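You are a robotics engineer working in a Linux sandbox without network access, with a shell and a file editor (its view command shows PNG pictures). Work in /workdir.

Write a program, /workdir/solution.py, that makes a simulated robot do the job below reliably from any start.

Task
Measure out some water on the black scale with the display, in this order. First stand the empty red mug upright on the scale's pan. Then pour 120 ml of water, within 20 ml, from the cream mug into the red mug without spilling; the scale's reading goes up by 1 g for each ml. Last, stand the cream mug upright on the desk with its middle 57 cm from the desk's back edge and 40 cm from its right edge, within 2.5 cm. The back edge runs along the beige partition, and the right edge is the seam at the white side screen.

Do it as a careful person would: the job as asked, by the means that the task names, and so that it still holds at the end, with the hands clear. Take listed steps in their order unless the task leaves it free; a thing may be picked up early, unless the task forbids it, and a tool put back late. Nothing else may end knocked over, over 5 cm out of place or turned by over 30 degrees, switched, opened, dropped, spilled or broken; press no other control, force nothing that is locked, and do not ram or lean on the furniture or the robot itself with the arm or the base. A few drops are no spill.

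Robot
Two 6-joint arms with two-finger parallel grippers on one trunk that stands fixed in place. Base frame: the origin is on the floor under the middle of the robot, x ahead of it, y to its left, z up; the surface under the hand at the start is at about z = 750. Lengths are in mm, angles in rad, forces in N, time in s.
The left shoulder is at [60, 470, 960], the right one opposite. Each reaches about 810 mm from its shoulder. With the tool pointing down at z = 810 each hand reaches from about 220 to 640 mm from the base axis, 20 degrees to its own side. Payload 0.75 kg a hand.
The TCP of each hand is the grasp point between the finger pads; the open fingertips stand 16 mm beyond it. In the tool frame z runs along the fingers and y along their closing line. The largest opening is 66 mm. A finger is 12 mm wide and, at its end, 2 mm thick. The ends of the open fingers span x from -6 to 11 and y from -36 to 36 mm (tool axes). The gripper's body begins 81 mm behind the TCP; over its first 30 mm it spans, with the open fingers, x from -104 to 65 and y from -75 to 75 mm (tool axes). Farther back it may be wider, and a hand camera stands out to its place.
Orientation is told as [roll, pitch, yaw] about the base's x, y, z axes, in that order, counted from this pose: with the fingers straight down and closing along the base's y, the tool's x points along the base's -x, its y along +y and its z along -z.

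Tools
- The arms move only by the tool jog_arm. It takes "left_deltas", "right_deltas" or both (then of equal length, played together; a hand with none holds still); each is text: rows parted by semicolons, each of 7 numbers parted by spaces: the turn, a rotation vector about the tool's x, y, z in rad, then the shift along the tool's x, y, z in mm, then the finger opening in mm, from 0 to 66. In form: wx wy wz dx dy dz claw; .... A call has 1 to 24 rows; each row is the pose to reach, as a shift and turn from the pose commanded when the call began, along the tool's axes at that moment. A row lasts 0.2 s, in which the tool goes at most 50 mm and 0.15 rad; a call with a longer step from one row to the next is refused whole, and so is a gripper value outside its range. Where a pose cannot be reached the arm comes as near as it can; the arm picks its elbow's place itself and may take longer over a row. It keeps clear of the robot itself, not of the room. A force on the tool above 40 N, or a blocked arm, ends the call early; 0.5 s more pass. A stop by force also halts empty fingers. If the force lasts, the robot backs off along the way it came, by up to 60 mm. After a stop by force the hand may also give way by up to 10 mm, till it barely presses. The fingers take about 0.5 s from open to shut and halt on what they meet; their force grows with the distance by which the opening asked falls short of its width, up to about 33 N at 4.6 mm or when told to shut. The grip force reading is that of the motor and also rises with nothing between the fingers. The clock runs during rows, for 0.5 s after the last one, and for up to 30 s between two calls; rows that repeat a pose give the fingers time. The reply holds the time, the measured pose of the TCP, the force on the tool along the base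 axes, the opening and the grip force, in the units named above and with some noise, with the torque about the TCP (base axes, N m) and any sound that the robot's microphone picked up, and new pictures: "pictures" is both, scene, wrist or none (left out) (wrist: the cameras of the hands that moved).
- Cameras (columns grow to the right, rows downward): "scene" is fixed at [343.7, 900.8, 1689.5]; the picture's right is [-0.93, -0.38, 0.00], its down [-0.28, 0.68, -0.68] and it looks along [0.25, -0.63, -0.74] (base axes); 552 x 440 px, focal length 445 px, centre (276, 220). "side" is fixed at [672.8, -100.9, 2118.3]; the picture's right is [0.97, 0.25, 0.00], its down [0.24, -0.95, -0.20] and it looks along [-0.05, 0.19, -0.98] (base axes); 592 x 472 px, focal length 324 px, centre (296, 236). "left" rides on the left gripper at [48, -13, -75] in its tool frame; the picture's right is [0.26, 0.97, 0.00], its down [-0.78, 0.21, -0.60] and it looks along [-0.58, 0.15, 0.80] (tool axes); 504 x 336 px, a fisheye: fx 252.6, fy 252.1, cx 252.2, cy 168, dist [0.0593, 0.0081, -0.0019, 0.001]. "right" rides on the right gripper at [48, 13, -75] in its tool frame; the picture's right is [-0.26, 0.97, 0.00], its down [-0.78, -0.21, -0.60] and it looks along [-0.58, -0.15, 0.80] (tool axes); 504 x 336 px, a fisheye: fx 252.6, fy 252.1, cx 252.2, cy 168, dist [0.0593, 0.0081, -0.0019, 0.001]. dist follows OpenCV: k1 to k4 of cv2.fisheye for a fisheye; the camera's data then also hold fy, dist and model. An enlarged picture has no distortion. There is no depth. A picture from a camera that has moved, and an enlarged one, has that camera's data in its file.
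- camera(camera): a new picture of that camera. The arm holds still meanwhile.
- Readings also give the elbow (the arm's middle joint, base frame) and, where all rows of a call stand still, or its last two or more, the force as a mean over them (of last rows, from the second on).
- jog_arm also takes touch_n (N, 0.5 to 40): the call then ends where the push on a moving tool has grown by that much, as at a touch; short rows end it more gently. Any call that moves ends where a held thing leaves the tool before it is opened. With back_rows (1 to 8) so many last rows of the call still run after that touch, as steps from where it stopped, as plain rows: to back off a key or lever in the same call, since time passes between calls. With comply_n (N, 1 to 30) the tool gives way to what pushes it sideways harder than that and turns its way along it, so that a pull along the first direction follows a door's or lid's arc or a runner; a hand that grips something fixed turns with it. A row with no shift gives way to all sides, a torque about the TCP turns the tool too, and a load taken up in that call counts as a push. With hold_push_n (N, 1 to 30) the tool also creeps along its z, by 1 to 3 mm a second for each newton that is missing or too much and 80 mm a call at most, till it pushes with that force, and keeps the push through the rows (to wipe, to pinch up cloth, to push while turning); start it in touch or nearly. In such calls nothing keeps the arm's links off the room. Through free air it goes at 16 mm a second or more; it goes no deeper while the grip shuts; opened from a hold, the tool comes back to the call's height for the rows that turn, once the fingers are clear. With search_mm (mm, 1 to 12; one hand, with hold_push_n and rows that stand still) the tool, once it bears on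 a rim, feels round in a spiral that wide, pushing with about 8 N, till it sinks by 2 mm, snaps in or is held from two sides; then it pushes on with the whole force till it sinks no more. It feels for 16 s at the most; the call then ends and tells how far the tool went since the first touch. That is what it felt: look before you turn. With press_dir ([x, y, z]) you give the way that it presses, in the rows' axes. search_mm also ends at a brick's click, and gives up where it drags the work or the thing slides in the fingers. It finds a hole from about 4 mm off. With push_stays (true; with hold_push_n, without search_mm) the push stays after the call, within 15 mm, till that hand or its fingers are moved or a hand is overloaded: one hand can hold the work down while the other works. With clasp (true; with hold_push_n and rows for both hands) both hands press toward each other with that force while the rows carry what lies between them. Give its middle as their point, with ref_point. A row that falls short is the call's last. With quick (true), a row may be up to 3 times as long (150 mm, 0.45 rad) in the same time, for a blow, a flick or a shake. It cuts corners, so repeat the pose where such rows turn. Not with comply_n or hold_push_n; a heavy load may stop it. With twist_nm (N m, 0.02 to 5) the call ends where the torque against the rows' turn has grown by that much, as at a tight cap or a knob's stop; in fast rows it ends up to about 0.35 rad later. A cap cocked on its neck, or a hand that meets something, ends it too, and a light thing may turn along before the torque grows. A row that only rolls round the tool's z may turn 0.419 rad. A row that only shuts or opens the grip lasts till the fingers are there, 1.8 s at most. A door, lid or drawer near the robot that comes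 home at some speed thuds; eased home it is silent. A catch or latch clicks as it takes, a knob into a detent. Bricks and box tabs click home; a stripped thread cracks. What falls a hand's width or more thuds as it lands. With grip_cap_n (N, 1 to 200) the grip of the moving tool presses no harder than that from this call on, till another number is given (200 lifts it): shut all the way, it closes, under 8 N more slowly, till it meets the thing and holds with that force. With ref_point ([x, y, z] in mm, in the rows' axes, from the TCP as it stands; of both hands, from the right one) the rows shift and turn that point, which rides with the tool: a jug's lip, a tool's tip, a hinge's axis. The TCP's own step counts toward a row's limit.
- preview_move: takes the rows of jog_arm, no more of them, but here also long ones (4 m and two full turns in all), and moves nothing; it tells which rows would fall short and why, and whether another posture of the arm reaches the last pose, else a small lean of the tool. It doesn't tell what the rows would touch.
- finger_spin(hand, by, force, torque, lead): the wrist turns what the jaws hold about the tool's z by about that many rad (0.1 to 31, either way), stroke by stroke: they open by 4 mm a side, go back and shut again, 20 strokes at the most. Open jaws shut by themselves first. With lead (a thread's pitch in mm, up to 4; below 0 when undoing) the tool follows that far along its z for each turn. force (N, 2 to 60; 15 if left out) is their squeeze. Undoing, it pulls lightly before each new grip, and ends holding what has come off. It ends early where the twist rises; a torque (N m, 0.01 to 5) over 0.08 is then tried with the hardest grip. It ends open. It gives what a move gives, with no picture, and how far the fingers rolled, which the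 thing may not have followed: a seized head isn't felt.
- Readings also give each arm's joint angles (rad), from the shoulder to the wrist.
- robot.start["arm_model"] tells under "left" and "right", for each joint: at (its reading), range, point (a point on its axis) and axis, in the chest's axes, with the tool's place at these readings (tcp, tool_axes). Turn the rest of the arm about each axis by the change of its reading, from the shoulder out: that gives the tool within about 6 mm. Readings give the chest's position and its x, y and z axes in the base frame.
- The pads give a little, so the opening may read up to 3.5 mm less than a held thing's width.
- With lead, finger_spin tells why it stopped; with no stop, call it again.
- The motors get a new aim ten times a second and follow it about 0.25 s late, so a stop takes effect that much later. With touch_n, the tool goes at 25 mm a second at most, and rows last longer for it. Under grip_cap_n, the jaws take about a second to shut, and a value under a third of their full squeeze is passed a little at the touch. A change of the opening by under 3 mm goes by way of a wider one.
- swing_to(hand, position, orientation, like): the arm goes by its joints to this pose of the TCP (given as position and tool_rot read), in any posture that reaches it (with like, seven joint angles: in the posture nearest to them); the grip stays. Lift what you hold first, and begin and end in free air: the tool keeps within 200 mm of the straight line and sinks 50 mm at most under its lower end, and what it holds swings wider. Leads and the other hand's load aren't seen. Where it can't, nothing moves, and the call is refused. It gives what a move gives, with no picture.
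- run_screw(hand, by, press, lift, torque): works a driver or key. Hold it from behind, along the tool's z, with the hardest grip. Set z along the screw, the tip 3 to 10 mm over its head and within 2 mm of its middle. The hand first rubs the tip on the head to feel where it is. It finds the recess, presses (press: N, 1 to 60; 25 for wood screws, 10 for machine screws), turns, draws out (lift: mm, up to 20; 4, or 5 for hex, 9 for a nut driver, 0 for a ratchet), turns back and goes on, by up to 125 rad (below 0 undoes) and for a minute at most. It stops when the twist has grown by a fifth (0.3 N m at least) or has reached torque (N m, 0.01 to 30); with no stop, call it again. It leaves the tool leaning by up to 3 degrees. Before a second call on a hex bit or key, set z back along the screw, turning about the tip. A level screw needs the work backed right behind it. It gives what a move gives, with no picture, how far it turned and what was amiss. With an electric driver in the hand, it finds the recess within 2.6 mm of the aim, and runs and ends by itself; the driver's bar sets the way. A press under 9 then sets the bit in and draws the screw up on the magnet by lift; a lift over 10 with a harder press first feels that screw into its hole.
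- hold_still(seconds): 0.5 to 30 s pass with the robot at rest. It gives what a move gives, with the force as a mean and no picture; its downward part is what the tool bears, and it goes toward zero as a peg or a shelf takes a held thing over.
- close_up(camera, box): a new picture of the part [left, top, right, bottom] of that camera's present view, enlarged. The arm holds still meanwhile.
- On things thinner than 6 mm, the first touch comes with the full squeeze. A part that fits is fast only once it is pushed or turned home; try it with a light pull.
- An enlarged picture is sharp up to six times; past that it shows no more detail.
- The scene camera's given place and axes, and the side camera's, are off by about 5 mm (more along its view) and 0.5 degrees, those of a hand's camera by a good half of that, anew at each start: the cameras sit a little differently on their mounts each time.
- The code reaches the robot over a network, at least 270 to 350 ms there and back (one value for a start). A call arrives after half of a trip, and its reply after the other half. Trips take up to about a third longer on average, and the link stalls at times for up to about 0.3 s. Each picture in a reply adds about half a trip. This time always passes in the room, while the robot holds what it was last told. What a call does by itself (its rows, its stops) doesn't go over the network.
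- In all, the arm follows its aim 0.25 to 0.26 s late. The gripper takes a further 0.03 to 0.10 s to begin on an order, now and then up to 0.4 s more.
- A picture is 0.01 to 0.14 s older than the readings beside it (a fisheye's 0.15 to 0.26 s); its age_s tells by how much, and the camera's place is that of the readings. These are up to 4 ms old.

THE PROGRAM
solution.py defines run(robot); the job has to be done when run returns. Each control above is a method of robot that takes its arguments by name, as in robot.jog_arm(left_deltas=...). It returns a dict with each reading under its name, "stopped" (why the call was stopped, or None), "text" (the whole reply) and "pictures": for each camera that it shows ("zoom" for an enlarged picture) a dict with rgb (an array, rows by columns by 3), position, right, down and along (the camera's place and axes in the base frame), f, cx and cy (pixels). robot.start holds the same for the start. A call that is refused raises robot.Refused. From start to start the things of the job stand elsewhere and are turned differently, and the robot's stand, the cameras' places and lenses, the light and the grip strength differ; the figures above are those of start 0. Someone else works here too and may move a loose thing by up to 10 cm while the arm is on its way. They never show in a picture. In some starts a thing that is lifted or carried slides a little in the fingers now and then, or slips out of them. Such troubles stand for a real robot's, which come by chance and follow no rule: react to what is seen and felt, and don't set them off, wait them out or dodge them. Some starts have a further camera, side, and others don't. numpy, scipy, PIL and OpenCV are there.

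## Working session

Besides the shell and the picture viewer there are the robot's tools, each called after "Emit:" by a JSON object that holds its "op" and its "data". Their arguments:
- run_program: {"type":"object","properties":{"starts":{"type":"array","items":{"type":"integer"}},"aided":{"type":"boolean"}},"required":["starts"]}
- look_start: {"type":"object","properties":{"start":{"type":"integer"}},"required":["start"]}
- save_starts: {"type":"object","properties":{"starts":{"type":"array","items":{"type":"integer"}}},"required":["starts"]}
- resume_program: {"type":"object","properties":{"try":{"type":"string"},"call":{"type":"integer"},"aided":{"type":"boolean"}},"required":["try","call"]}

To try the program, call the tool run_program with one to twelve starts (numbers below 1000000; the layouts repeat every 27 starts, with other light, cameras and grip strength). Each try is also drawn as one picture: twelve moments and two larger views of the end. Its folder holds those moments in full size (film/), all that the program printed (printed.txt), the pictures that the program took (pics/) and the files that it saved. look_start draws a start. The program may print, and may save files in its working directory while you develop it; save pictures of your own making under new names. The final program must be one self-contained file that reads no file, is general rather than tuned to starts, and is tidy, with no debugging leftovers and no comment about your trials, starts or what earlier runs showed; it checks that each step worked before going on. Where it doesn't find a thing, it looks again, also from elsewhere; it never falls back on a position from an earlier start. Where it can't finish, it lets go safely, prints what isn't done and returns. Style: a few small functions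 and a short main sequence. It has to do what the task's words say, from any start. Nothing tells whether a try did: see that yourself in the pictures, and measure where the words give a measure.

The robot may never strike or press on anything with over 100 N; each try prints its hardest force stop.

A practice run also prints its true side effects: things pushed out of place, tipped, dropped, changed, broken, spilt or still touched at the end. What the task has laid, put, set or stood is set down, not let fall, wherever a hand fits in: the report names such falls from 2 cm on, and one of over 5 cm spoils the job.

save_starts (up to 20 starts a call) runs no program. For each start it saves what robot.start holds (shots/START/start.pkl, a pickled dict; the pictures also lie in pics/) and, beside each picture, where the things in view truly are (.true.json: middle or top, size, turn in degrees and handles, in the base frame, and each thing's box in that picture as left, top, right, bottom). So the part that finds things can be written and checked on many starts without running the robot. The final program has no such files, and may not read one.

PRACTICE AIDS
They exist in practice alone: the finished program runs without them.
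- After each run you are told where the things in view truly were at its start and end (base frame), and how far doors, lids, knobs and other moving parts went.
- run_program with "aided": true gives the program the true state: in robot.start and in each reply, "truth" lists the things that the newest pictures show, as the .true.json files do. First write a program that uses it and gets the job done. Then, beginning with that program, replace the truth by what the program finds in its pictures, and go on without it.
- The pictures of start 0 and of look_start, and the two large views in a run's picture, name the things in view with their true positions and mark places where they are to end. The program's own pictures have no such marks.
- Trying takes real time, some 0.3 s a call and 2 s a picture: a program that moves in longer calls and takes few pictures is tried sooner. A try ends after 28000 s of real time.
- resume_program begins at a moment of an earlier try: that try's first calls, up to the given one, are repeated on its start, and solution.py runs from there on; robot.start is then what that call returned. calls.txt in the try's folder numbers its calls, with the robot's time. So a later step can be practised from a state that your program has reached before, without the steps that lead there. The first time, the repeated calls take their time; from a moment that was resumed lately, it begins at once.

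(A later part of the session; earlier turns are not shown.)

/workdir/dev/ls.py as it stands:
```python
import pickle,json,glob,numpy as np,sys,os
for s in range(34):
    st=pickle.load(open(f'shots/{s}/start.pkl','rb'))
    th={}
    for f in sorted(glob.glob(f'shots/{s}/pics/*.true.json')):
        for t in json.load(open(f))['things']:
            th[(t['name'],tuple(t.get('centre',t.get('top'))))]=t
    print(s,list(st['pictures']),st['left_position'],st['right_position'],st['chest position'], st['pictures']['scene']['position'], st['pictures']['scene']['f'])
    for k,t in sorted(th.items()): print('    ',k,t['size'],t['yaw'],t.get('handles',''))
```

```bash
cd /workdir; sed -i "s/t\['size'\],t\['yaw'\],t.get('handles','')/t.get('size'),t.get('yaw'),t.get('handles',''), '' if 'size' in t else t/" dev/ls.py; python3 dev/ls.py
```

```text
0 ['scene', 'right', 'left', 'side'] [262.7, 123.3, 1107.1] [276.1, -88.2, 1077.1] [0.1, 0.1, 960.1] [ 343.7  900.8 1689.5] 445.3
     ('eraser', (426.0, -129.0, 756.0)) [62.0, 22.0, 12.0] -135.0  
     ('mug', (470.0, 107.0, 797.0)) [116.0, 78.0, 95.0] -16.0 [[521.0, 92.0, 805.0]] 
     ('mug', (545.0, -117.0, 797.0)) [116.0, 78.0, 95.0] -135.0 [[507.0, -155.0, 805.0]] 
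     ('post scale pan', (672.0, 134.0, 768.0)) [146.0, 140.0] -135.0  
     ('spare desk', (827.0, 35.0, 750.0)) [1100.0, 660.0] -135.0  
     ('usb stick', (368.0, -42.0, 754.0)) [58.0, 18.0, 9.0] -95.0  
1 ['scene', 'right', 'left', 'side'] [336.9, 109.9, 1050.5] [261.7, -124.9, 1084.4] [-0.0, 0.1, 960.0] [ 426.6  920.4 1631.9] 488.2
     ('eraser', (346.0, -190.0, 756.0)) [62.0, 22.0, 12.0] -135.0  
     ('mug', (425.0, 11.0, 797.0)) [116.0, 78.0, 95.0] 39.0 [[467.0, 45.0, 805.0]] 
     ('mug', (528.0, -158.0, 797.0)) [116.0, 78.0, 95.0] -135.0 [[490.0, -196.0, 805.0]] 
     ('post scale', (579.0, 86.0, 759.0)) [170.0, 220.0, 18.0] -135.0  
     ('post scale pan', (592.0, 73.0, 768.0)) [146.0, 140.0] -135.0  
     ('post scale tare button', (479.0, 107.0, 769.0)) None None [[479.0, 107.0, 771.0]] {'name': 'post scale tare button', 'centre': [479.0, 107.0, 769.0], 'handles': [[479.0, 107.0, 771.0]], 'moves': 'slides', 'axis': [0.0, 0.0, -1.0], 'now': -0.0, 'shut_open': [0.0, 2.0]}
     ('spare desk', (757.0, -35.0, 750.0)) [1100.0, 660.0] -135.0  
     ('usb stick', (297.0, -113.0, 754.0)) [58.0, 18.0, 9.0] -95.0  
2 ['scene', 'right', 'left', 'side'] [279.6, 77.6, 1049.5] [329.5, -129.0, 1050.5] [-0.1, 0.1, 960.0] [ 447.1  839.3 1770.1] 494.6
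     ('eraser', (366.0, -210.0, 756.0)) [62.0, 22.0, 12.0] -135.0  
     ('mug', (382.0, 31.0, 797.0)) [116.0, 78.0, 95.0] 73.0 [[398.0, 82.0, 805.0]] 
     ('mug', (513.0, -187.0, 797.0)) [116.0, 78.0, 95.0] -135.0 [[475.0, -225.0, 805.0]] 
     ('post scale', (599.0, 66.0, 759.0)) [170.0, 220.0, 18.0] -135.0  
     ('post scale pan', (612.0, 53.0, 768.0)) [146.0, 140.0] -135.0  
     ('post scale tare button', (499.0, 88.0, 769.0)) None None [[499.0, 88.0, 771.0]] {'name': 'post scale tare button', 'centre': [499.0, 88.0, 769.0], 'handles': [[499.0, 88.0, 771.0]], 'moves': 'slides', 'axis': [0.0, 0.0, -1.0], 'now': -0.0, 'shut_open': [0.0, 2.0]}
     ('spare desk', (757.0, -35.0, 750.0)) [1100.0, 660.0] -135.0  
     ('usb stick', (297.0, -113.0, 754.0)) [58.0, 18.0, 9.0] -95.0  
3 ['scene', 'right', 'left', 'side'] [326.1, 441.9, 1099.4] [396.5, -469.8, 1094.9] [-0.0, -0.1, 959.8] [ 269.2 -627.6 1833.7] 604.4
     ('front left aerial', (682.0, -296.0, 799.0)) None None [[680.0, -257.0, 818.0]] {'name': 'front left aerial', 'centre': [682.0, -296.0, 799.0], 'handles': [[680.0, -257.0, 818.0]], 'moves': 'turns', 'axis': [-0.99, 0.16, 0.0], 'pivot': [685.0, -339.0, 778.0], 'now': 63.7, 'shut_open': [0.0, 75.0], 'box': [184, 348, 229, 368]}
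     ('front right aerial', (620.0, -547.0, 820.0)) None None [[622.0, -558.0, 860.0]] {'name': 'front right aerial', 'centre': [620.0, -547.0, 820.0], 'handles': [[622.0, -558.0, 860.0]], 'moves': 'turns', 'axis': [-0.99, 0.16, 0.0], 'pivot': [620.0, -533.0, 776.0], 'now': -16.2, 'shut_open': [0.0, -75.0], 'box': [83, 356, 124, 364]}
     ('lid', (500.0, 810.0, 960.0)) [32.0, 32.0, 13.0] -90.0  
     ('mug', (224.0, 181.0, 797.0)) [116.0, 78.0, 95.0] -139.0 [[184.0, 146.0, 805.0]] 
     ('mug', (334.0, 101.0, 797.0)) [116.0, 78.0, 95.0] -90.0 [[334.0, 47.0, 805.0]] 
     ('network plug', (626.0, -471.0, 779.0)) [14.0, 11.0, 30.0] -99.0  
     ('post scale', (411.0, 370.0, 759.0)) [170.0, 220.0, 18.0] -90.0  
     ('post scale pan', (429.0, 370.0, 768.0)) [146.0, 140.0] -90.0  
     ('post scale tare button', (325.0, 315.0, 769.0)) None None [[325.0, 315.0, 771.0]] {'name': 'post scale tare button', 'centre': [325.0, 315.0, 769.0], 'handles': [[325.0, 315.0, 771.0]], 'moves': 'slides', 'axis': [0.0, 0.0, -1.0], 'now': -0.0, 'shut_open': [0.0, 2.0]}
     ('right aerial', (708.0, -588.0, 824.0)) None None [[710.0, -600.0, 865.0]] {'name': 'right aerial', 'centre': [708.0, -588.0, 824.0], 'handles': [[710.0, -600.0, 865.0]], 'moves': 'turns', 'axis': [-0.16, -0.99, 0.0], 'pivot': [706.0, -573.0, 778.0], 'now': -5.1, 'shut_open': [0.0, -75.0], 'box': [70, 390, 110, 405]}
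     ('router power plug', (648.0, -377.0, 777.0)) [24.0, 10.0, 16.0] -99.0  
     ('spare desk', (510.0, 410.0, 750.0)) [1100.0, 660.0] -90.0  
     ('sticky note', (690.0, -434.0, 814.0)) [47.0, 39.0, 0.0] -88.0  
4 ['scene', 'right', 'left', 'side'] [376.7, 382.4, 1119.6] [289.4, 7.2, 1049.1] [-0.2, -0.0, 959.9] [ 878.9 -254.9 1905.8] 358.3
     ('eraser', (549.0, -40.0, 756.0)) [62.0, 22.0, 12.0] -90.0  
     ('mug', (327.0, 119.0, 797.0)) [116.0, 78.0, 95.0] -136.0 [[288.0, 82.0, 805.0]] 
     ('mug', (480.0, 1.0, 797.0)) [116.0, 78.0, 95.0] -90.0 [[480.0, -53.0, 805.0]] 
     ('post scale', (519.0, 320.0, 759.0)) [170.0, 220.0, 18.0] -90.0  
     ('post scale pan', (537.0, 320.0, 768.0)) [146.0, 140.0] -90.0  
     ('post scale tare button', (433.0, 265.0, 769.0)) None None [[433.0, 265.0, 771.0]] {'name': 'post scale tare button', 'centre': [433.0, 265.0, 769.0], 'handles': [[433.0, 265.0, 771.0]], 'moves': 'slides', 'axis': [0.0, 0.0, -1.0], 'now': -0.0, 'shut_open': [0.0, 2.0], 'box': [284, 269, 290, 275]}
     ('spare desk', (610.0, 360.0, 750.0)) [1100.0, 660.0] -90.0  
     ('usb stick', (340.0, -20.0, 754.0)) [58.0, 18.0, 9.0] -50.0  
5 ['scene', 'right', 'left', 'side'] [281.1, 310.8, 1169.3] [396.3, -469.4, 1036.8] [-0.0, 0.0, 960.0] [ 647.3 -776.9 2157.3] 604.4
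     ('front left aerial', (682.0, -346.0, 799.0)) None None [[680.0, -307.0, 818.0]] {'name': 'front left aerial', 'centre': [682.0, -346.0, 799.0], 'handles': [[680.0, -307.0, 818.0]], 'moves': 'turns', 'axis': [-0.99, 0.16, 0.0], 'pivot': [685.0, -389.0, 778.0], 'now': 63.7, 'shut_open': [0.0, 75.0], 'box': [134, 398, 165, 423]}
     ('front right aerial', (620.0, -597.0, 820.0)) None None [[622.0, -608.0, 860.0]] {'name': 'front right aerial', 'centre': [620.0, -597.0, 820.0], 'handles': [[622.0, -608.0, 860.0]], 'moves': 'turns', 'axis': [-0.99, 0.16, 0.0], 'pivot': [620.0, -583.0, 776.0], 'now': -16.2, 'shut_open': [0.0, -75.0], 'box': [31, 433, 76, 459]}
     ('left aerial', (753.0, -414.0, 835.0)) None None [[743.0, -421.0, 879.0]] {'name': 'left aerial', 'centre': [753.0, -414.0, 835.0], 'handles': [[743.0, -421.0, 879.0]], 'moves': 'turns', 'axis': [0.16, 0.99, 0.0], 'pivot': [765.0, -407.0, 786.0], 'now': -11.8, 'shut_open': [0.0, -75.0], 'box': [113, 443, 151, 457]}
     ('mug', (296.0, 177.0, 797.0)) [116.0, 78.0, 95.0] 122.0 [[268.0, 223.0, 805.0]] 
     ('mug', (344.0, 32.0, 797.0)) [116.0, 78.0, 95.0] -90.0 [[344.0, -22.0, 805.0]] 
     ('network plug', (626.0, -521.0, 779.0)) [14.0, 11.0, 30.0] -99.0  
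     ('post scale', (380.0, 390.0, 759.0)) [170.0, 220.0, 18.0] -90.0  
     ('post scale pan', (398.0, 390.0, 768.0)) [146.0, 140.0] -90.0  
     ('post scale tare button', (294.0, 335.0, 769.0)) None None [[294.0, 335.0, 771.0]] {'name': 'post scale tare button', 'centre': [294.0, 335.0, 769.0], 'handles': [[294.0, 335.0, 771.0]], 'moves': 'slides', 'axis': [0.0, 0.0, -1.0], 'now': -0.0, 'shut_open': [0.0, 2.0]}
     ('right aerial', (708.0, -638.0, 824.0)) None None [[710.0, -650.0, 865.0]] {'name': 'right aerial', 'centre': [708.0, -638.0, 824.0], 'handles': [[710.0, -650.0, 865.0]], 'moves': 'turns', 'axis': [-0.16, -0.99, 0.0], 'pivot': [706.0, -623.0, 778.0], 'now': -5.1, 'shut_open': [0.0, -75.0]}
     ('router power plug', (648.0, -427.0, 777.0)) [24.0, 10.0, 16.0] -99.0  
     ('spare desk', (510.0, 360.0, 750.0)) [1100.0, 660.0] -90.0  
     ('sticky note', (690.0, -484.0, 814.0)) [47.0, 39.0, 0.0] -88.0  
     ('wireless router', (742.0, -514.0, 782.0)) [194.0, 204.0, 64.0] -99.0  
6 ['scene', 'right', 'left', 'side'] [298.6, 293.4, 1172.3] [289.4, -21.4, 1049.5] [-0.0, -0.0, 959.8] [ 777.6 -394.7 1810.1] 394.4
     ('eraser', (427.0, -40.0, 756.0)) [62.0, 22.0, 12.0] -90.0  
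     ('mug', (337.0, 93.0, 797.0)) [116.0, 78.0, 95.0] 85.0 [[342.0, 146.0, 805.0]] 
     ('mug', (493.0, 11.0, 797.0)) [116.0, 78.0, 95.0] -90.0 [[493.0, -43.0, 805.0]] 
     ('post scale', (397.0, 320.0, 759.0)) [170.0, 220.0, 18.0] -90.0  
     ('post scale pan', (415.0, 320.0, 768.0)) [146.0, 140.0] -90.0  
     ('post scale tare button', (311.0, 265.0, 769.0)) None None [[311.0, 265.0, 771.0]] {'name': 'post scale tare button', 'centre': [311.0, 265.0, 769.0], 'handles': [[311.0, 265.0, 771.0]], 'moves': 'slides', 'axis': [0.0, 0.0, -1.0], 'now': -0.0, 'shut_open': [0.0, 2.0], 'box': [325, 249, 331, 255]}
     ('spare desk', (560.0, 360.0, 750.0)) [1100.0, 660.0] -90.0  
     ('usb stick', (290.0, -20.0, 754.0)) [58.0, 18.0, 9.0] -50.0  
7 ['scene', 'right', 'left', 'side'] [412.8, 406.3, 1092.1] [289.2, -17.6, 1048.8] [0.1, 0.1, 960.1] [  722.1 -1039.5  2250.2] 604.4
     ('eraser', (379.0, -40.0, 756.0)) [62.0, 22.0, 12.0] -90.0  
     ('lid', (500.0, 760.0, 960.0)) [32.0, 32.0, 13.0] -90.0  
     ('mug', (344.0, 138.0, 797.0)) [116.0, 78.0, 95.0] -143.0 [[301.0, 105.0, 805.0]] 
     ('mug', (482.0, 38.0, 797.0)) [116.0, 78.0, 95.0] -90.0 [[482.0, -16.0, 805.0]] 
     ('post scale', (349.0, 320.0, 759.0)) [170.0, 220.0, 18.0] -90.0  
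     ('post scale pan', (367.0, 320.0, 768.0)) [146.0, 140.0] -90.0  
     ('post scale tare button', (263.0, 265.0, 769.0)) None None [[263.0, 265.0, 771.0]] {'name': 'post scale tare button', 'centre': [263.0, 265.0, 769.0], 'handles': [[263.0, 265.0, 771.0]], 'moves': 'slides', 'axis': [0.0, 0.0, -1.0], 'now': -0.0, 'shut_open': [0.0, 2.0], 'box': [287, 209, 294, 216]}
     ('spare desk', (510.0, 360.0, 750.0)) [1100.0, 660.0] -90.0  
     ('usb stick', (240.0, -20.0, 754.0)) [58.0, 18.0, 9.0] -50.0  
     ('water bottle', (500.0, 760.0, 856.0)) [64.0, 64.0, 213.0] -90.0  
8 ['scene', 'right', 'left', 'side'] [397.0, 451.0, 1074.6] [289.6, -11.9, 1049.7] [0.1, -0.0, 959.8] [ 738.9 -555.  1657.9] 604.4
     ('eraser', (384.0, -40.0, 756.0)) [62.0, 22.0, 12.0] -90.0  
     ('lid', (550.0, 760.0, 960.0)) [32.0, 32.0, 13.0] -90.0  
     ('microfibre cloth', (351.0, 679.0, 753.0)) None None  {'name': 'microfibre cloth', 'centre': [351.0, 679.0, 753.0], 'corners': [[520.0, 531.0, 753.0], [494.0, 853.0, 755.0], [174.0, 833.0, 743.0], [198.0, 511.0, 754.0]], 'top_z': 756.0, 'own_corners': [[174.0, 833.0, 743.0], [198.0, 511.0, 754.0], [520.0, 531.0, 753.0], [494.0, 853.0, 755.0]], 'lies_open': 1.0, 'box': [164, 288, 280, 405]}
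     ('mug', (268.0, 150.0, 797.0)) [116.0, 78.0, 95.0] 103.0 [[256.0, 203.0, 805.0]] 
     ('mug', (451.0, 67.0, 797.0)) [116.0, 78.0, 95.0] -90.0 [[451.0, 13.0, 805.0]] 
     ('post scale', (354.0, 320.0, 759.0)) [170.0, 220.0, 18.0] -90.0  
     ('post scale pan', (372.0, 320.0, 768.0)) [146.0, 140.0] -90.0  
     ('post scale tare button', (268.0, 265.0, 769.0)) None None [[268.0, 265.0, 771.0]] {'name': 'post scale tare button', 'centre': [268.0, 265.0, 769.0], 'handles': [[268.0, 265.0, 771.0]], 'moves': 'slides', 'axis': [0.0, 0.0, -1.0], 'now': -0.0, 'shut_open': [0.0, 2.0]}
     ('spare desk', (560.0, 360.0, 750.0)) [1100.0, 660.0] -90.0  
     ('usb stick', (290.0, -20.0, 754.0)) [58.0, 18.0, 9.0] -50.0  
     ('water bottle', (550.0, 760.0, 856.0)) [64.0, 64.0, 213.0] -90.0  
9 ['scene', 'right', 'left', 'side'] [336.1, 111.0, 1050.4] [319.9, -152.1, 1051.4] [-0.0, -0.0, 960.0] [ 464.   964.3 1592.6] 479.3
     ('eraser', (354.0, -199.0, 756.0)) [62.0, 22.0, 12.0] -135.0  
     ('mug', (377.0, -2.0, 797.0)) [116.0, 78.0, 95.0] 163.0 [[326.0, 13.0, 805.0]] 
     ('mug', (431.0, -127.0, 797.0)) [116.0, 78.0, 95.0] -135.0 [[394.0, -165.0, 805.0]] 
     ('post scale', (588.0, 77.0, 759.0)) [170.0, 220.0, 18.0] -135.0  
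     ('post scale pan', (600.0, 64.0, 768.0)) [146.0, 140.0] -135.0  
     ('post scale tare button', (488.0, 99.0, 769.0)) None None [[488.0, 99.0, 771.0]] {'name': 'post scale tare button', 'centre': [488.0, 99.0, 769.0], 'handles': [[488.0, 99.0, 771.0]], 'moves': 'slides', 'axis': [0.0, 0.0, -1.0], 'now': -0.0, 'shut_open': [0.0, 2.0]}
     ('spare desk', (757.0, -35.0, 750.0)) [1100.0, 660.0] -135.0  
     ('usb stick', (297.0, -113.0, 754.0)) [58.0, 18.0, 9.0] -95.0  
10 ['scene', 'right', 'left', 'side'] [329.2, 408.0, 1121.2] [290.1, -0.1, 1049.4] [0.0, 0.0, 960.0] [ 393.9 -569.2 1677.5] 604.4
     ('eraser', (463.0, -40.0, 756.0)) [62.0, 22.0, 12.0] -90.0  
     ('lid', (500.0, 760.0, 960.0)) [32.0, 32.0, 13.0] -90.0  
     ('mug', (284.0, 124.0, 797.0)) [116.0, 78.0, 95.0] 114.0 [[262.0, 173.0, 805.0]] 
     ('mug', (472.0, 69.0, 797.0)) [116.0, 78.0, 95.0] -90.0 [[472.0, 15.0, 805.0]] 
     ('post scale', (433.0, 320.0, 759.0)) [170.0, 220.0, 18.0] -90.0  
     ('post scale pan', (451.0, 320.0, 768.0)) [146.0, 140.0] -90.0  
     ('post scale tare button', (347.0, 265.0, 769.0)) None None [[347.0, 265.0, 771.0]] {'name': 'post scale tare button', 'centre': [347.0, 265.0, 769.0], 'handles': [[347.0, 265.0, 771.0]], 'moves': 'slides', 'axis': [0.0, 0.0, -1.0], 'now': -0.0, 'shut_open': [0.0, 2.0]}
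     ('spare desk', (510.0, 360.0, 750.0)) [1100.0, 660.0] -90.0  
     ('usb stick', (240.0, -20.0, 754.0)) [58.0, 18.0, 9.0] -50.0  
11 ['scene', 'right', 'left', 'side'] [272.8, 318.1, 1153.2] [396.1, -470.3, 1036.7] [-0.1, 0.1, 960.1] [ 813.  -771.4 2110.2] 604.4
     ('front left aerial', (682.0, -346.0, 799.0)) None None [[680.0, -307.0, 818.0]] {'name': 'front left aerial', 'centre': [682.0, -346.0, 799.0], 'handles': [[680.0, -307.0, 818.0]], 'moves': 'turns', 'axis': [-0.99, 0.16, 0.0], 'pivot': [685.0, -389.0, 778.0], 'now': 63.7, 'shut_open': [0.0, 75.0], 'box': [182, 377, 219, 390]}
     ('front right aerial', (620.0, -597.0, 820.0)) None None [[622.0, -608.0, 860.0]] {'name': 'front right aerial', 'centre': [620.0, -597.0, 820.0], 'handles': [[622.0, -608.0, 860.0]], 'moves': 'turns', 'axis': [-0.99, 0.16, 0.0], 'pivot': [620.0, -583.0, 776.0], 'now': -16.2, 'shut_open': [0.0, -75.0], 'box': [94, 376, 132, 386]}
     ('left aerial', (753.0, -414.0, 835.0)) None None [[743.0, -421.0, 879.0]] {'name': 'left aerial', 'centre': [753.0, -414.0, 835.0], 'handles': [[743.0, -421.0, 879.0]], 'moves': 'turns', 'axis': [0.16, 0.99, 0.0], 'pivot': [765.0, -407.0, 786.0], 'now': -11.8, 'shut_open': [0.0, -75.0], 'box': [160, 408, 187, 419]}
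     ('mug', (215.0, 95.0, 797.0)) [116.0, 78.0, 95.0] 126.0 [[183.0, 138.0, 805.0]] 
     ('mug', (374.0, 57.0, 797.0)) [116.0, 78.0, 95.0] -90.0 [[374.0, 3.0, 805.0]] 
     ('network plug', (626.0, -521.0, 779.0)) [14.0, 11.0, 30.0] -99.0  
     ('post scale', (435.0, 320.0, 759.0)) [170.0, 220.0, 18.0] -90.0  
     ('post scale pan', (453.0, 320.0, 768.0)) [146.0, 140.0] -90.0  
     ('post scale tare button', (349.0, 265.0, 769.0)) None None [[349.0, 265.0, 771.0]] {'name': 'post scale tare button', 'centre': [349.0, 265.0, 769.0], 'handles': [[349.0, 265.0, 771.0]], 'moves': 'slides', 'axis': [0.0, 0.0, -1.0], 'now': -0.0, 'shut_open': [0.0, 2.0]}
< truncated lines 125-268 >
....0, 132.0, 805.0]] 
     ('mug', (363.0, 9.0, 797.0)) [116.0, 78.0, 95.0] -90.0 [[363.0, -45.0, 805.0]] 
     ('network plug', (626.0, -521.0, 779.0)) [14.0, 11.0, 30.0] -99.0  
     ('post scale', (418.0, 320.0, 759.0)) [170.0, 220.0, 18.0] -90.0  
     ('post scale pan', (436.0, 320.0, 768.0)) [146.0, 140.0] -90.0  
     ('post scale tare button', (332.0, 265.0, 769.0)) None None [[332.0, 265.0, 771.0]] {'name': 'post scale tare button', 'centre': [332.0, 265.0, 769.0], 'handles': [[332.0, 265.0, 771.0]], 'moves': 'slides', 'axis': [0.0, 0.0, -1.0], 'now': -0.0, 'shut_open': [0.0, 2.0]}
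     ('right aerial', (708.0, -638.0, 824.0)) None None [[710.0, -650.0, 865.0]] {'name': 'right aerial', 'centre': [708.0, -638.0, 824.0], 'handles': [[710.0, -650.0, 865.0]], 'moves': 'turns', 'axis': [-0.16, -0.99, 0.0], 'pivot': [706.0, -623.0, 778.0], 'now': -5.1, 'shut_open': [0.0, -75.0], 'box': [543, 185, 586, 203]}
     ('router power plug', (648.0, -427.0, 777.0)) [24.0, 10.0, 16.0] -99.0  
     ('spare desk', (510.0, 360.0, 750.0)) [1100.0, 660.0] -90.0  
     ('sticky note', (690.0, -484.0, 814.0)) [47.0, 39.0, 0.0] -88.0  
     ('wireless router', (742.0, -514.0, 782.0)) [194.0, 204.0, 64.0] -99.0  
25 ['scene', 'right', 'left', 'side'] [282.0, 309.5, 1171.5] [396.0, -471.1, 1036.4] [0.1, -0.1, 959.9] [ 583.7 -514.6 1922.2] 604.4
     ('front left aerial', (682.0, -346.0, 799.0)) None None [[680.0, -307.0, 818.0]] {'name': 'front left aerial', 'centre': [682.0, -346.0, 799.0], 'handles': [[680.0, -307.0, 818.0]], 'moves': 'turns', 'axis': [-0.99, 0.16, 0.0], 'pivot': [685.0, -389.0, 778.0], 'now': 63.7, 'shut_open': [0.0, 75.0], 'box': [515, 343, 550, 393]}
     ('front right aerial', (620.0, -597.0, 820.0)) None None [[622.0, -608.0, 860.0]] {'name': 'front right aerial', 'centre': [620.0, -597.0, 820.0], 'handles': [[622.0, -608.0, 860.0]], 'moves': 'turns', 'axis': [-0.99, 0.16, 0.0], 'pivot': [620.0, -583.0, 776.0], 'now': -16.2, 'shut_open': [0.0, -75.0]}
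     ('left aerial', (753.0, -414.0, 835.0)) None None [[743.0, -421.0, 879.0]] {'name': 'left aerial', 'centre': [753.0, -414.0, 835.0], 'handles': [[743.0, -421.0, 879.0]], 'moves': 'turns', 'axis': [0.16, 0.99, 0.0], 'pivot': [765.0, -407.0, 786.0], 'now': -11.8, 'shut_open': [0.0, -75.0], 'box': [570, 367, 592, 387]}
     ('mug', (234.0, 198.0, 797.0)) [116.0, 78.0, 95.0] -47.0 [[271.0, 159.0, 805.0]] 
     ('mug', (406.0, 82.0, 797.0)) [116.0, 78.0, 95.0] -90.0 [[406.0, 28.0, 805.0]] 
     ('network plug', (626.0, -521.0, 779.0)) [14.0, 11.0, 30.0] -99.0  
     ('post scale', (429.0, 320.0, 759.0)) [170.0, 220.0, 18.0] -90.0  
     ('post scale pan', (447.0, 320.0, 768.0)) [146.0, 140.0] -90.0  
     ('post scale tare button', (343.0, 265.0, 769.0)) None None [[343.0, 265.0, 771.0]] {'name': 'post scale tare button', 'centre': [343.0, 265.0, 769.0], 'handles': [[343.0, 265.0, 771.0]], 'moves': 'slides', 'axis': [0.0, 0.0, -1.0], 'now': -0.0, 'shut_open': [0.0, 2.0], 'box': [250, 241, 257, 248]}
     ('right aerial', (708.0, -638.0, 824.0)) None None [[710.0, -650.0, 865.0]] {'name': 'right aerial', 'centre': [708.0, -638.0, 824.0], 'handles': [[710.0, -650.0, 865.0]], 'moves': 'turns', 'axis': [-0.16, -0.99, 0.0], 'pivot': [706.0, -623.0, 778.0], 'now': -5.1, 'shut_open': [0.0, -75.0]}
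     ('router power plug', (648.0, -427.0, 777.0)) [24.0, 10.0, 16.0] -99.0  
     ('spare desk', (510.0, 360.0, 750.0)) [1100.0, 660.0] -90.0  
     ('sticky note', (690.0, -484.0, 814.0)) [47.0, 39.0, 0.0] -88.0  
     ('wireless router', (742.0, -514.0, 782.0)) [194.0, 204.0, 64.0] -99.0  
26 ['scene', 'right', 'left', 'side'] [291.6, 301.0, 1178.6] [290.3, -8.6, 1049.5] [0.0, 0.1, 960.0] [ 638.7 -569.3 1647.6] 604.4
     ('eraser', (410.0, 23.0, 756.0)) [62.0, 22.0, 12.0] -90.0  
     ('mug', (271.0, 143.0, 797.0)) [116.0, 78.0, 95.0] -56.0 [[301.0, 99.0, 805.0]] 
     ('mug', (480.0, 11.0, 797.0)) [116.0, 78.0, 95.0] -90.0 [[480.0, -43.0, 805.0]] 
     ('post scale', (380.0, 383.0, 759.0)) [170.0, 220.0, 18.0] -90.0  
     ('post scale pan', (398.0, 383.0, 768.0)) [146.0, 140.0] -90.0  
     ('post scale tare button', (294.0, 328.0, 769.0)) None None [[294.0, 328.0, 771.0]] {'name': 'post scale tare button', 'centre': [294.0, 328.0, 769.0], 'handles': [[294.0, 328.0, 771.0]], 'moves': 'slides', 'axis': [0.0, 0.0, -1.0], 'now': -0.0, 'shut_open': [0.0, 2.0]}
     ('spare desk', (510.0, 360.0, 750.0)) [1100.0, 660.0] -90.0  
     ('usb stick', (240.0, -20.0, 754.0)) [58.0, 18.0, 9.0] -50.0  
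27 ['scene', 'right', 'left', 'side'] [365.3, 204.4, 1051.7] [274.5, -93.8, 1091.1] [0.0, -0.1, 960.1] [ 611.5  908.4 1785.3] 464.4
     ('eraser', (426.0, -129.0, 756.0)) [62.0, 22.0, 12.0] -135.0  
     ('mug', (470.0, 107.0, 797.0)) [116.0, 78.0, 95.0] -16.0 [[521.0, 92.0, 805.0]] 
     ('mug', (545.0, -117.0, 797.0)) [116.0, 78.0, 95.0] -135.0 [[507.0, -155.0, 805.0]] 
     ('post scale', (659.0, 147.0, 759.0)) [170.0, 220.0, 18.0] -135.0  
     ('post scale pan', (672.0, 134.0, 768.0)) [146.0, 140.0] -135.0  
     ('post scale tare button', (559.0, 169.0, 769.0)) None None [[559.0, 169.0, 771.0]] {'name': 'post scale tare button', 'centre': [559.0, 169.0, 769.0], 'handles': [[559.0, 169.0, 771.0]], 'moves': 'slides', 'axis': [0.0, 0.0, -1.0], 'now': -0.0, 'shut_open': [0.0, 2.0]}
     ('spare desk', (827.0, 35.0, 750.0)) [1100.0, 660.0] -135.0  
     ('usb stick', (368.0, -42.0, 754.0)) [58.0, 18.0, 9.0] -95.0  
28 ['scene', 'right', 'left', 'side'] [338.9, 105.0, 1050.3] [358.5, -214.9, 1051.8] [0.1, 0.0, 960.0] [ 307.9  947.4 1523.2] 458.5
     ('eraser', (346.0, -190.0, 756.0)) [62.0, 22.0, 12.0] -135.0  
     ('memo sheet', (594.0, -410.0, 750.0)) None None  {'name': 'memo sheet', 'centre': [594.0, -410.0, 750.0], 'corners': [[629.0, -534.0, 751.0], [722.0, -419.0, 751.0], [559.0, -287.0, 750.0], [466.0, -402.0, 750.0]], 'top_z': 751.0, 'own_corners': [[559.0, -287.0, 750.0], [466.0, -402.0, 750.0], [629.0, -534.0, 751.0], [722.0, -419.0, 751.0]], 'lies_open': 1.0, 'box': [181, 271, 251, 358]}
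     ('mug', (425.0, 11.0, 797.0)) [116.0, 78.0, 95.0] 39.0 [[467.0, 45.0, 805.0]] 
     ('mug', (528.0, -158.0, 797.0)) [116.0, 78.0, 95.0] -135.0 [[490.0, -196.0, 805.0]] 
     ('post scale', (579.0, 86.0, 759.0)) [170.0, 220.0, 18.0] -135.0  
     ('post scale pan', (592.0, 73.0, 768.0)) [146.0, 140.0] -135.0  
     ('post scale tare button', (479.0, 107.0, 769.0)) None None [[479.0, 107.0, 771.0]] {'name': 'post scale tare button', 'centre': [479.0, 107.0, 769.0], 'handles': [[479.0, 107.0, 771.0]], 'moves': 'slides', 'axis': [0.0, 0.0, -1.0], 'now': -0.0, 'shut_open': [0.0, 2.0]}
     ('spare desk', (757.0, -35.0, 750.0)) [1100.0, 660.0] -135.0  
     ('usb stick', (297.0, -113.0, 754.0)) [58.0, 18.0, 9.0] -95.0  
29 ['scene', 'right', 'left', 'side'] [324.4, 141.9, 1050.2] [327.2, -134.2, 1050.7] [0.0, -0.1, 960.0] [ 611.3  787.5 1852.3] 424.7
     ('eraser', (366.0, -210.0, 756.0)) [62.0, 22.0, 12.0] -135.0  
     ('mug', (382.0, 31.0, 797.0)) [116.0, 78.0, 95.0] 73.0 [[398.0, 82.0, 805.0]] 
     ('mug', (513.0, -187.0, 797.0)) [116.0, 78.0, 95.0] -135.0 [[475.0, -225.0, 805.0]] 
     ('post scale', (599.0, 66.0, 759.0)) [170.0, 220.0, 18.0] -135.0  
     ('post scale pan', (612.0, 53.0, 768.0)) [146.0, 140.0] -135.0  
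     ('post scale tare button', (499.0, 88.0, 769.0)) None None [[499.0, 88.0, 771.0]] {'name': 'post scale tare button', 'centre': [499.0, 88.0, 769.0], 'handles': [[499.0, 88.0, 771.0]], 'moves': 'slides', 'axis': [0.0, 0.0, -1.0], 'now': -0.0, 'shut_open': [0.0, 2.0], 'box': [271, 198, 278, 204]}
     ('spare desk', (757.0, -35.0, 750.0)) [1100.0, 660.0] -135.0  
     ('usb stick', (297.0, -113.0, 754.0)) [58.0, 18.0, 9.0] -95.0  
30 ['scene', 'right', 'left', 'side'] [301.0, 416.1, 1181.4] [395.9, -469.8, 1036.3] [0.0, 0.1, 960.0] [ 317.3 -698.8 1763.6] 604.4
     ('adapter lead plug', (711.0, -627.0, 763.0)) [21.0, 16.0, 46.0] -149.0  
     ('front left aerial', (682.0, -296.0, 799.0)) None None [[680.0, -257.0, 818.0]] {'name': 'front left aerial', 'centre': [682.0, -296.0, 799.0], 'handles': [[680.0, -257.0, 818.0]], 'moves': 'turns', 'axis': [-0.99, 0.16, 0.0], 'pivot': [685.0, -339.0, 778.0], 'now': 63.7, 'shut_open': [0.0, 75.0], 'box': [137, 328, 174, 337]}
     ('front right aerial', (620.0, -547.0, 820.0)) None None [[622.0, -558.0, 860.0]] {'name': 'front right aerial', 'centre': [620.0, -547.0, 820.0], 'handles': [[622.0, -558.0, 860.0]], 'moves': 'turns', 'axis': [-0.99, 0.16, 0.0], 'pivot': [620.0, -533.0, 776.0], 'now': -16.2, 'shut_open': [0.0, -75.0], 'box': [45, 307, 87, 316]}
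     ('left aerial', (753.0, -364.0, 835.0)) None None [[743.0, -371.0, 879.0]] {'name': 'left aerial', 'centre': [753.0, -364.0, 835.0], 'handles': [[743.0, -371.0, 879.0]], 'moves': 'turns', 'axis': [0.16, 0.99, 0.0], 'pivot': [765.0, -357.0, 786.0], 'now': -11.8, 'shut_open': [0.0, -75.0], 'box': [107, 344, 138, 366]}
     ('mug', (224.0, 181.0, 797.0)) [116.0, 78.0, 95.0] -139.0 [[184.0, 146.0, 805.0]] 
     ('mug', (334.0, 101.0, 797.0)) [116.0, 78.0, 95.0] -90.0 [[334.0, 47.0, 805.0]] 
     ('network plug', (626.0, -471.0, 779.0)) [14.0, 11.0, 30.0] -99.0  
     ('post scale', (411.0, 370.0, 759.0)) [170.0, 220.0, 18.0] -90.0  
     ('post scale pan', (429.0, 370.0, 768.0)) [146.0, 140.0] -90.0  
     ('post scale tare button', (325.0, 315.0, 769.0)) None None [[325.0, 315.0, 771.0]] {'name': 'post scale tare button', 'centre': [325.0, 315.0, 769.0], 'handles': [[325.0, 315.0, 771.0]], 'moves': 'slides', 'axis': [0.0, 0.0, -1.0], 'now': -0.0, 'shut_open': [0.0, 2.0]}
     ('right aerial', (708.0, -588.0, 824.0)) None None [[710.0, -600.0, 865.0]] {'name': 'right aerial', 'centre': [708.0, -588.0, 824.0], 'handles': [[710.0, -600.0, 865.0]], 'moves': 'turns', 'axis': [-0.16, -0.99, 0.0], 'pivot': [706.0, -573.0, 778.0], 'now': -5.1, 'shut_open': [0.0, -75.0], 'box': [24, 338, 66, 347]}
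     ('router power plug', (648.0, -377.0, 777.0)) [24.0, 10.0, 16.0] -99.0  
     ('spare desk', (510.0, 410.0, 750.0)) [1100.0, 660.0] -90.0  
     ('sticky note', (690.0, -434.0, 814.0)) [47.0, 39.0, 0.0] -88.0  
     ('wireless router', (742.0, -464.0, 782.0)) [194.0, 204.0, 64.0] -99.0  
31 ['scene', 'right', 'left', 'side'] [425.0, 413.9, 1093.9] [289.1, -19.5, 1049.7] [-0.1, -0.1, 959.8] [ 909.1 -282.7 1874.4] 396.3
     ('eraser', (549.0, -40.0, 756.0)) [62.0, 22.0, 12.0] -90.0  
     ('lid', (600.0, 760.0, 960.0)) [32.0, 32.0, 13.0] -90.0  
     ('microfibre cloth', (401.0, 679.0, 753.0)) None None  {'name': 'microfibre cloth', 'centre': [401.0, 679.0, 753.0], 'corners': [[570.0, 531.0, 753.0], [544.0, 853.0, 755.0], [223.0, 833.0, 743.0], [248.0, 511.0, 754.0]], 'top_z': 756.0, 'own_corners': [[223.0, 833.0, 743.0], [248.0, 511.0, 754.0], [570.0, 531.0, 753.0], [544.0, 853.0, 755.0]], 'lies_open': 1.0, 'box': [373, 226, 504, 357]}
     ('mug', (327.0, 119.0, 797.0)) [116.0, 78.0, 95.0] -136.0 [[288.0, 82.0, 805.0]] 
     ('mug', (480.0, 1.0, 797.0)) [116.0, 78.0, 95.0] -90.0 [[480.0, -53.0, 805.0]] 
     ('post scale', (519.0, 320.0, 759.0)) [170.0, 220.0, 18.0] -90.0  
     ('post scale pan', (537.0, 320.0, 768.0)) [146.0, 140.0] -90.0  
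     ('post scale tare button', (433.0, 265.0, 769.0)) None None [[433.0, 265.0, 771.0]] {'name': 'post scale tare button', 'centre': [433.0, 265.0, 769.0], 'handles': [[433.0, 265.0, 771.0]], 'moves': 'slides', 'axis': [0.0, 0.0, -1.0], 'now': -0.0, 'shut_open': [0.0, 2.0], 'box': [284, 258, 291, 265]}
     ('spare desk', (610.0, 360.0, 750.0)) [1100.0, 660.0] -90.0  
     ('usb stick', (340.0, -20.0, 754.0)) [58.0, 18.0, 9.0] -50.0  
32 ['scene', 'right', 'left', 'side'] [303.0, 327.3, 1165.9] [396.2, -469.3, 1037.3] [0.1, 0.1, 960.0] [ 522.9 -698.3 1760.5] 604.4
     ('front left aerial', (682.0, -346.0, 799.0)) None None [[680.0, -307.0, 818.0]] {'name': 'front left aerial', 'centre': [682.0, -346.0, 799.0], 'handles': [[680.0, -307.0, 818.0]], 'moves': 'turns', 'axis': [-0.99, 0.16, 0.0], 'pivot': [685.0, -389.0, 778.0], 'now': 63.7, 'shut_open': [0.0, 75.0], 'box': [477, 207, 515, 240]}
     ('front right aerial', (620.0, -597.0, 820.0)) None None [[622.0, -608.0, 860.0]] {'name': 'front right aerial', 'centre': [620.0, -597.0, 820.0], 'handles': [[622.0, -608.0, 860.0]], 'moves': 'turns', 'axis': [-0.99, 0.16, 0.0], 'pivot': [620.0, -583.0, 776.0], 'now': -16.2, 'shut_open': [0.0, -75.0], 'box': [553, 288, 571, 297]}
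     ('left aerial', (753.0, -414.0, 835.0)) None None [[743.0, -421.0, 879.0]] {'name': 'left aerial', 'centre': [753.0, -414.0, 835.0], 'handles': [[743.0, -421.0, 879.0]], 'moves': 'turns', 'axis': [0.16, 0.99, 0.0], 'pivot': [765.0, -407.0, 786.0], 'now': -11.8, 'shut_open': [0.0, -75.0], 'box': [523, 211, 558, 220]}
     ('mug', (296.0, 177.0, 797.0)) [116.0, 78.0, 95.0] 122.0 [[268.0, 223.0, 805.0]] 
     ('mug', (344.0, 32.0, 797.0)) [116.0, 78.0, 95.0] -90.0 [[344.0, -22.0, 805.0]] 
     ('network plug', (626.0, -521.0, 779.0)) [14.0, 11.0, 30.0] -99.0  
     ('post scale', (380.0, 390.0, 759.0)) [170.0, 220.0, 18.0] -90.0  
     ('post scale pan', (398.0, 390.0, 768.0)) [146.0, 140.0] -90.0  
     ('post scale tare button', (294.0, 335.0, 769.0)) None None [[294.0, 335.0, 771.0]] {'name': 'post scale tare button', 'centre': [294.0, 335.0, 769.0], 'handles': [[294.0, 335.0, 771.0]], 'moves': 'slides', 'axis': [0.0, 0.0, -1.0], 'now': -0.0, 'shut_open': [0.0, 2.0]}
     ('right aerial', (708.0, -638.0, 824.0)) None None [[710.0, -650.0, 865.0]] {'name': 'right aerial', 'centre': [708.0, -638.0, 824.0], 'handles': [[710.0, -650.0, 865.0]], 'moves': 'turns', 'axis': [-0.16, -0.99, 0.0], 'pivot': [706.0, -623.0, 778.0], 'now': -5.1, 'shut_open': [0.0, -75.0], 'box': [583, 270, 592, 279]}
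     ('router power plug', (648.0, -427.0, 777.0)) [24.0, 10.0, 16.0] -99.0  
     ('spare desk', (510.0, 360.0, 750.0)) [1100.0, 660.0] -90.0  
     ('sticky note', (690.0, -484.0, 814.0)) [47.0, 39.0, 0.0] -88.0  
     ('wireless router', (742.0, -514.0, 782.0)) [194.0, 204.0, 64.0] -99.0  
33 ['scene', 'right', 'left', 'side'] [277.6, 220.4, 1152.2] [286.0, -47.2, 1050.2] [-0.2, -0.1, 960.0] [ 817.7 -437.8 1753.4] 407.1
     ('eraser', (427.0, -40.0, 756.0)) [62.0, 22.0, 12.0] -90.0  
     ('mug', (337.0, 93.0, 797.0)) [116.0, 78.0, 95.0] 85.0 [[342.0, 146.0, 805.0]] 
     ('mug', (493.0, 11.0, 797.0)) [116.0, 78.0, 95.0] -90.0 [[493.0, -43.0, 805.0]] 
     ('post scale', (397.0, 320.0, 759.0)) [170.0, 220.0, 18.0] -90.0  
     ('post scale pan', (415.0, 320.0, 768.0)) [146.0, 140.0] -90.0  
     ('post scale tare button', (311.0, 265.0, 769.0)) None None [[311.0, 265.0, 771.0]] {'name': 'post scale tare button', 'centre': [311.0, 265.0, 769.0], 'handles': [[311.0, 265.0, 771.0]], 'moves': 'slides', 'axis': [0.0, 0.0, -1.0], 'now': -0.0, 'shut_open': [0.0, 2.0]}
     ('spare desk', (560.0, 360.0, 750.0)) [1100.0, 660.0] -90.0  
     ('usb stick', (290.0, -20.0, 754.0)) [58.0, 18.0, 9.0] -50.0  
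```

```bash
cd /workdir; cat > dev/ls.py <<'E'
import pickle,json,glob,numpy as np,sys,os
def things(s):
    th={}
    for f in sorted(glob.glob(f'/workdir/shots/{s}/pics/*.true.json')):
        for t in json.load(open(f))['things']:
            th[(t['name'],tuple(t.get('centre',t.get('top'))))]=t
    return list(th.values())
if __name__=='__main__':
  for s in range(27):
    th=things(s)
    d=[t for t in th if t['name']=='spare desk'][0]
    p=[t for t in th if t['name']=='post scale pan'][0]
    m=[t for t in th if t['name']=='mug']
    a=np.radians(d['yaw']); ex=np.array([np.cos(a),np.sin(a)]); ey=np.array([-ex[1],ex[0]])
    goal=np.array(d['top'][:2])+ex*(550-400)+ey*(330-570)
    m.sort(key=lambda t:t['yaw']==d['yaw'])
    print(s,'desk',d['top'][:2],d['yaw'],'pan',p['top'][:2],p['yaw'],'red',m[0]['centre'][:2],m[0]['yaw'],'cream',m[1]['centre'][:2],m[1]['yaw'],'goal',goal.round())
E
python3 dev/ls.py
python3 - <<'E'
import pickle,cv2,numpy as np
for k,rng in enumerate([range(0,9),range(9,18),range(18,27)]):
    ims=[]
    for s in rng:
        st=pickle.load(open(f'/workdir/shots/{s}/start.pkl','rb'))
        im=st['pictures']['scene']['rgb'][:,:,::-1]
        c=np.zeros((480,620,3),np.uint8); c[:min(480,im.shape[0]),:min(620,im.shape[1])]=im[:480,:620]
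        cv2.putText(c,f'{s} {im.shape}',(5,20),0,0.7,(0,255,255),2)
        ims.append(c)
    cv2.imwrite(f'/workdir/tmp/scene{k}.png',np.vstack([np.hstack(ims[i*3:i*3+3]) for i in range(3)]))
E
```

```text
0 desk [827.0, 35.0] -135.0 pan [672.0, 134.0] -135.0 red [470.0, 107.0] -16.0 cream [545.0, -117.0] -135.0 goal [551.  99.]
1 desk [757.0, -35.0] -135.0 pan [592.0, 73.0] -135.0 red [425.0, 11.0] 39.0 cream [528.0, -158.0] -135.0 goal [481.  29.]
2 desk [757.0, -35.0] -135.0 pan [612.0, 53.0] -135.0 red [382.0, 31.0] 73.0 cream [513.0, -187.0] -135.0 goal [481.  29.]
3 desk [510.0, 410.0] -90.0 pan [429.0, 370.0] -90.0 red [224.0, 181.0] -139.0 cream [334.0, 101.0] -90.0 goal [270. 260.]
4 desk [610.0, 360.0] -90.0 pan [537.0, 320.0] -90.0 red [327.0, 119.0] -136.0 cream [480.0, 1.0] -90.0 goal [370. 210.]
5 desk [510.0, 360.0] -90.0 pan [398.0, 390.0] -90.0 red [296.0, 177.0] 122.0 cream [344.0, 32.0] -90.0 goal [270. 210.]
6 desk [560.0, 360.0] -90.0 pan [415.0, 320.0] -90.0 red [337.0, 93.0] 85.0 cream [493.0, 11.0] -90.0 goal [320. 210.]
7 desk [510.0, 360.0] -90.0 pan [367.0, 320.0] -90.0 red [344.0, 138.0] -143.0 cream [482.0, 38.0] -90.0 goal [270. 210.]
8 desk [560.0, 360.0] -90.0 pan [372.0, 320.0] -90.0 red [268.0, 150.0] 103.0 cream [451.0, 67.0] -90.0 goal [320. 210.]
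9 desk [757.0, -35.0] -135.0 pan [600.0, 64.0] -135.0 red [377.0, -2.0] 163.0 cream [431.0, -127.0] -135.0 goal [481.  29.]
10 desk [510.0, 360.0] -90.0 pan [451.0, 320.0] -90.0 red [284.0, 124.0] 114.0 cream [472.0, 69.0] -90.0 goal [270. 210.]
11 desk [510.0, 360.0] -90.0 pan [453.0, 320.0] -90.0 red [215.0, 95.0] 126.0 cream [374.0, 57.0] -90.0 goal [270. 210.]
12 desk [610.0, 360.0] -90.0 pan [547.0, 320.0] -90.0 red [310.0, 188.0] 78.0 cream [484.0, -30.0] -90.0 goal [370. 210.]
13 desk [560.0, 360.0] -90.0 pan [395.0, 320.0] -90.0 red [288.0, 122.0] -93.0 cream [484.0, 94.0] -90.0 goal [320. 210.]
14 desk [510.0, 410.0] -90.0 pan [322.0, 370.0] -90.0 red [250.0, 180.0] 126.0 cream [472.0, 94.0] -90.0 goal [270. 260.]
15 desk [510.0, 410.0] -90.0 pan [357.0, 370.0] -90.0 red [240.0, 142.0] -31.0 cream [504.0, 97.0] -90.0 goal [270. 260.]
16 desk [757.0, -35.0] -135.0 pan [611.0, 54.0] -135.0 red [401.0, 30.0] -62.0 cream [489.0, -209.0] -135.0 goal [481.  29.]
17 desk [510.0, 360.0] -90.0 pan [364.0, 320.0] -90.0 red [234.0, 147.0] 0.0 cream [471.0, 47.0] -90.0 goal [270. 210.]
18 desk [510.0, 410.0] -90.0 pan [350.0, 370.0] -90.0 red [236.0, 184.0] -172.0 cream [466.0, 14.0] -90.0 goal [270. 260.]
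19 desk [560.0, 360.0] -90.0 pan [385.0, 320.0] -90.0 red [269.0, 107.0] -139.0 cream [523.0, -13.0] -90.0 goal [320. 210.]
20 desk [510.0, 360.0] -90.0 pan [442.0, 320.0] -90.0 red [326.0, 110.0] 66.0 cream [439.0, 63.0] -90.0 goal [270. 210.]
21 desk [560.0, 360.0] -90.0 pan [389.0, 320.0] -90.0 red [297.0, 143.0] 115.0 cream [503.0, 4.0] -90.0 goal [320. 210.]
22 desk [560.0, 360.0] -90.0 pan [400.0, 320.0] -90.0 red [301.0, 84.0] -11.0 cream [551.0, 53.0] -90.0 goal [320. 210.]
23 desk [560.0, 360.0] -90.0 pan [377.0, 320.0] -90.0 red [278.0, 142.0] 86.0 cream [466.0, 47.0] -90.0 goal [320. 210.]
24 desk [510.0, 360.0] -90.0 pan [436.0, 320.0] -90.0 red [280.0, 143.0] -168.0 cream [363.0, 9.0] -90.0 goal [270. 210.]
25 desk [510.0, 360.0] -90.0 pan [447.0, 320.0] -90.0 red [234.0, 198.0] -47.0 cream [406.0, 82.0] -90.0 goal [270. 210.]
26 desk [510.0, 360.0] -90.0 pan [398.0, 383.0] -90.0 red [271.0, 143.0] -56.0 cream [480.0, 11.0] -90.0 goal [270. 210.]
```

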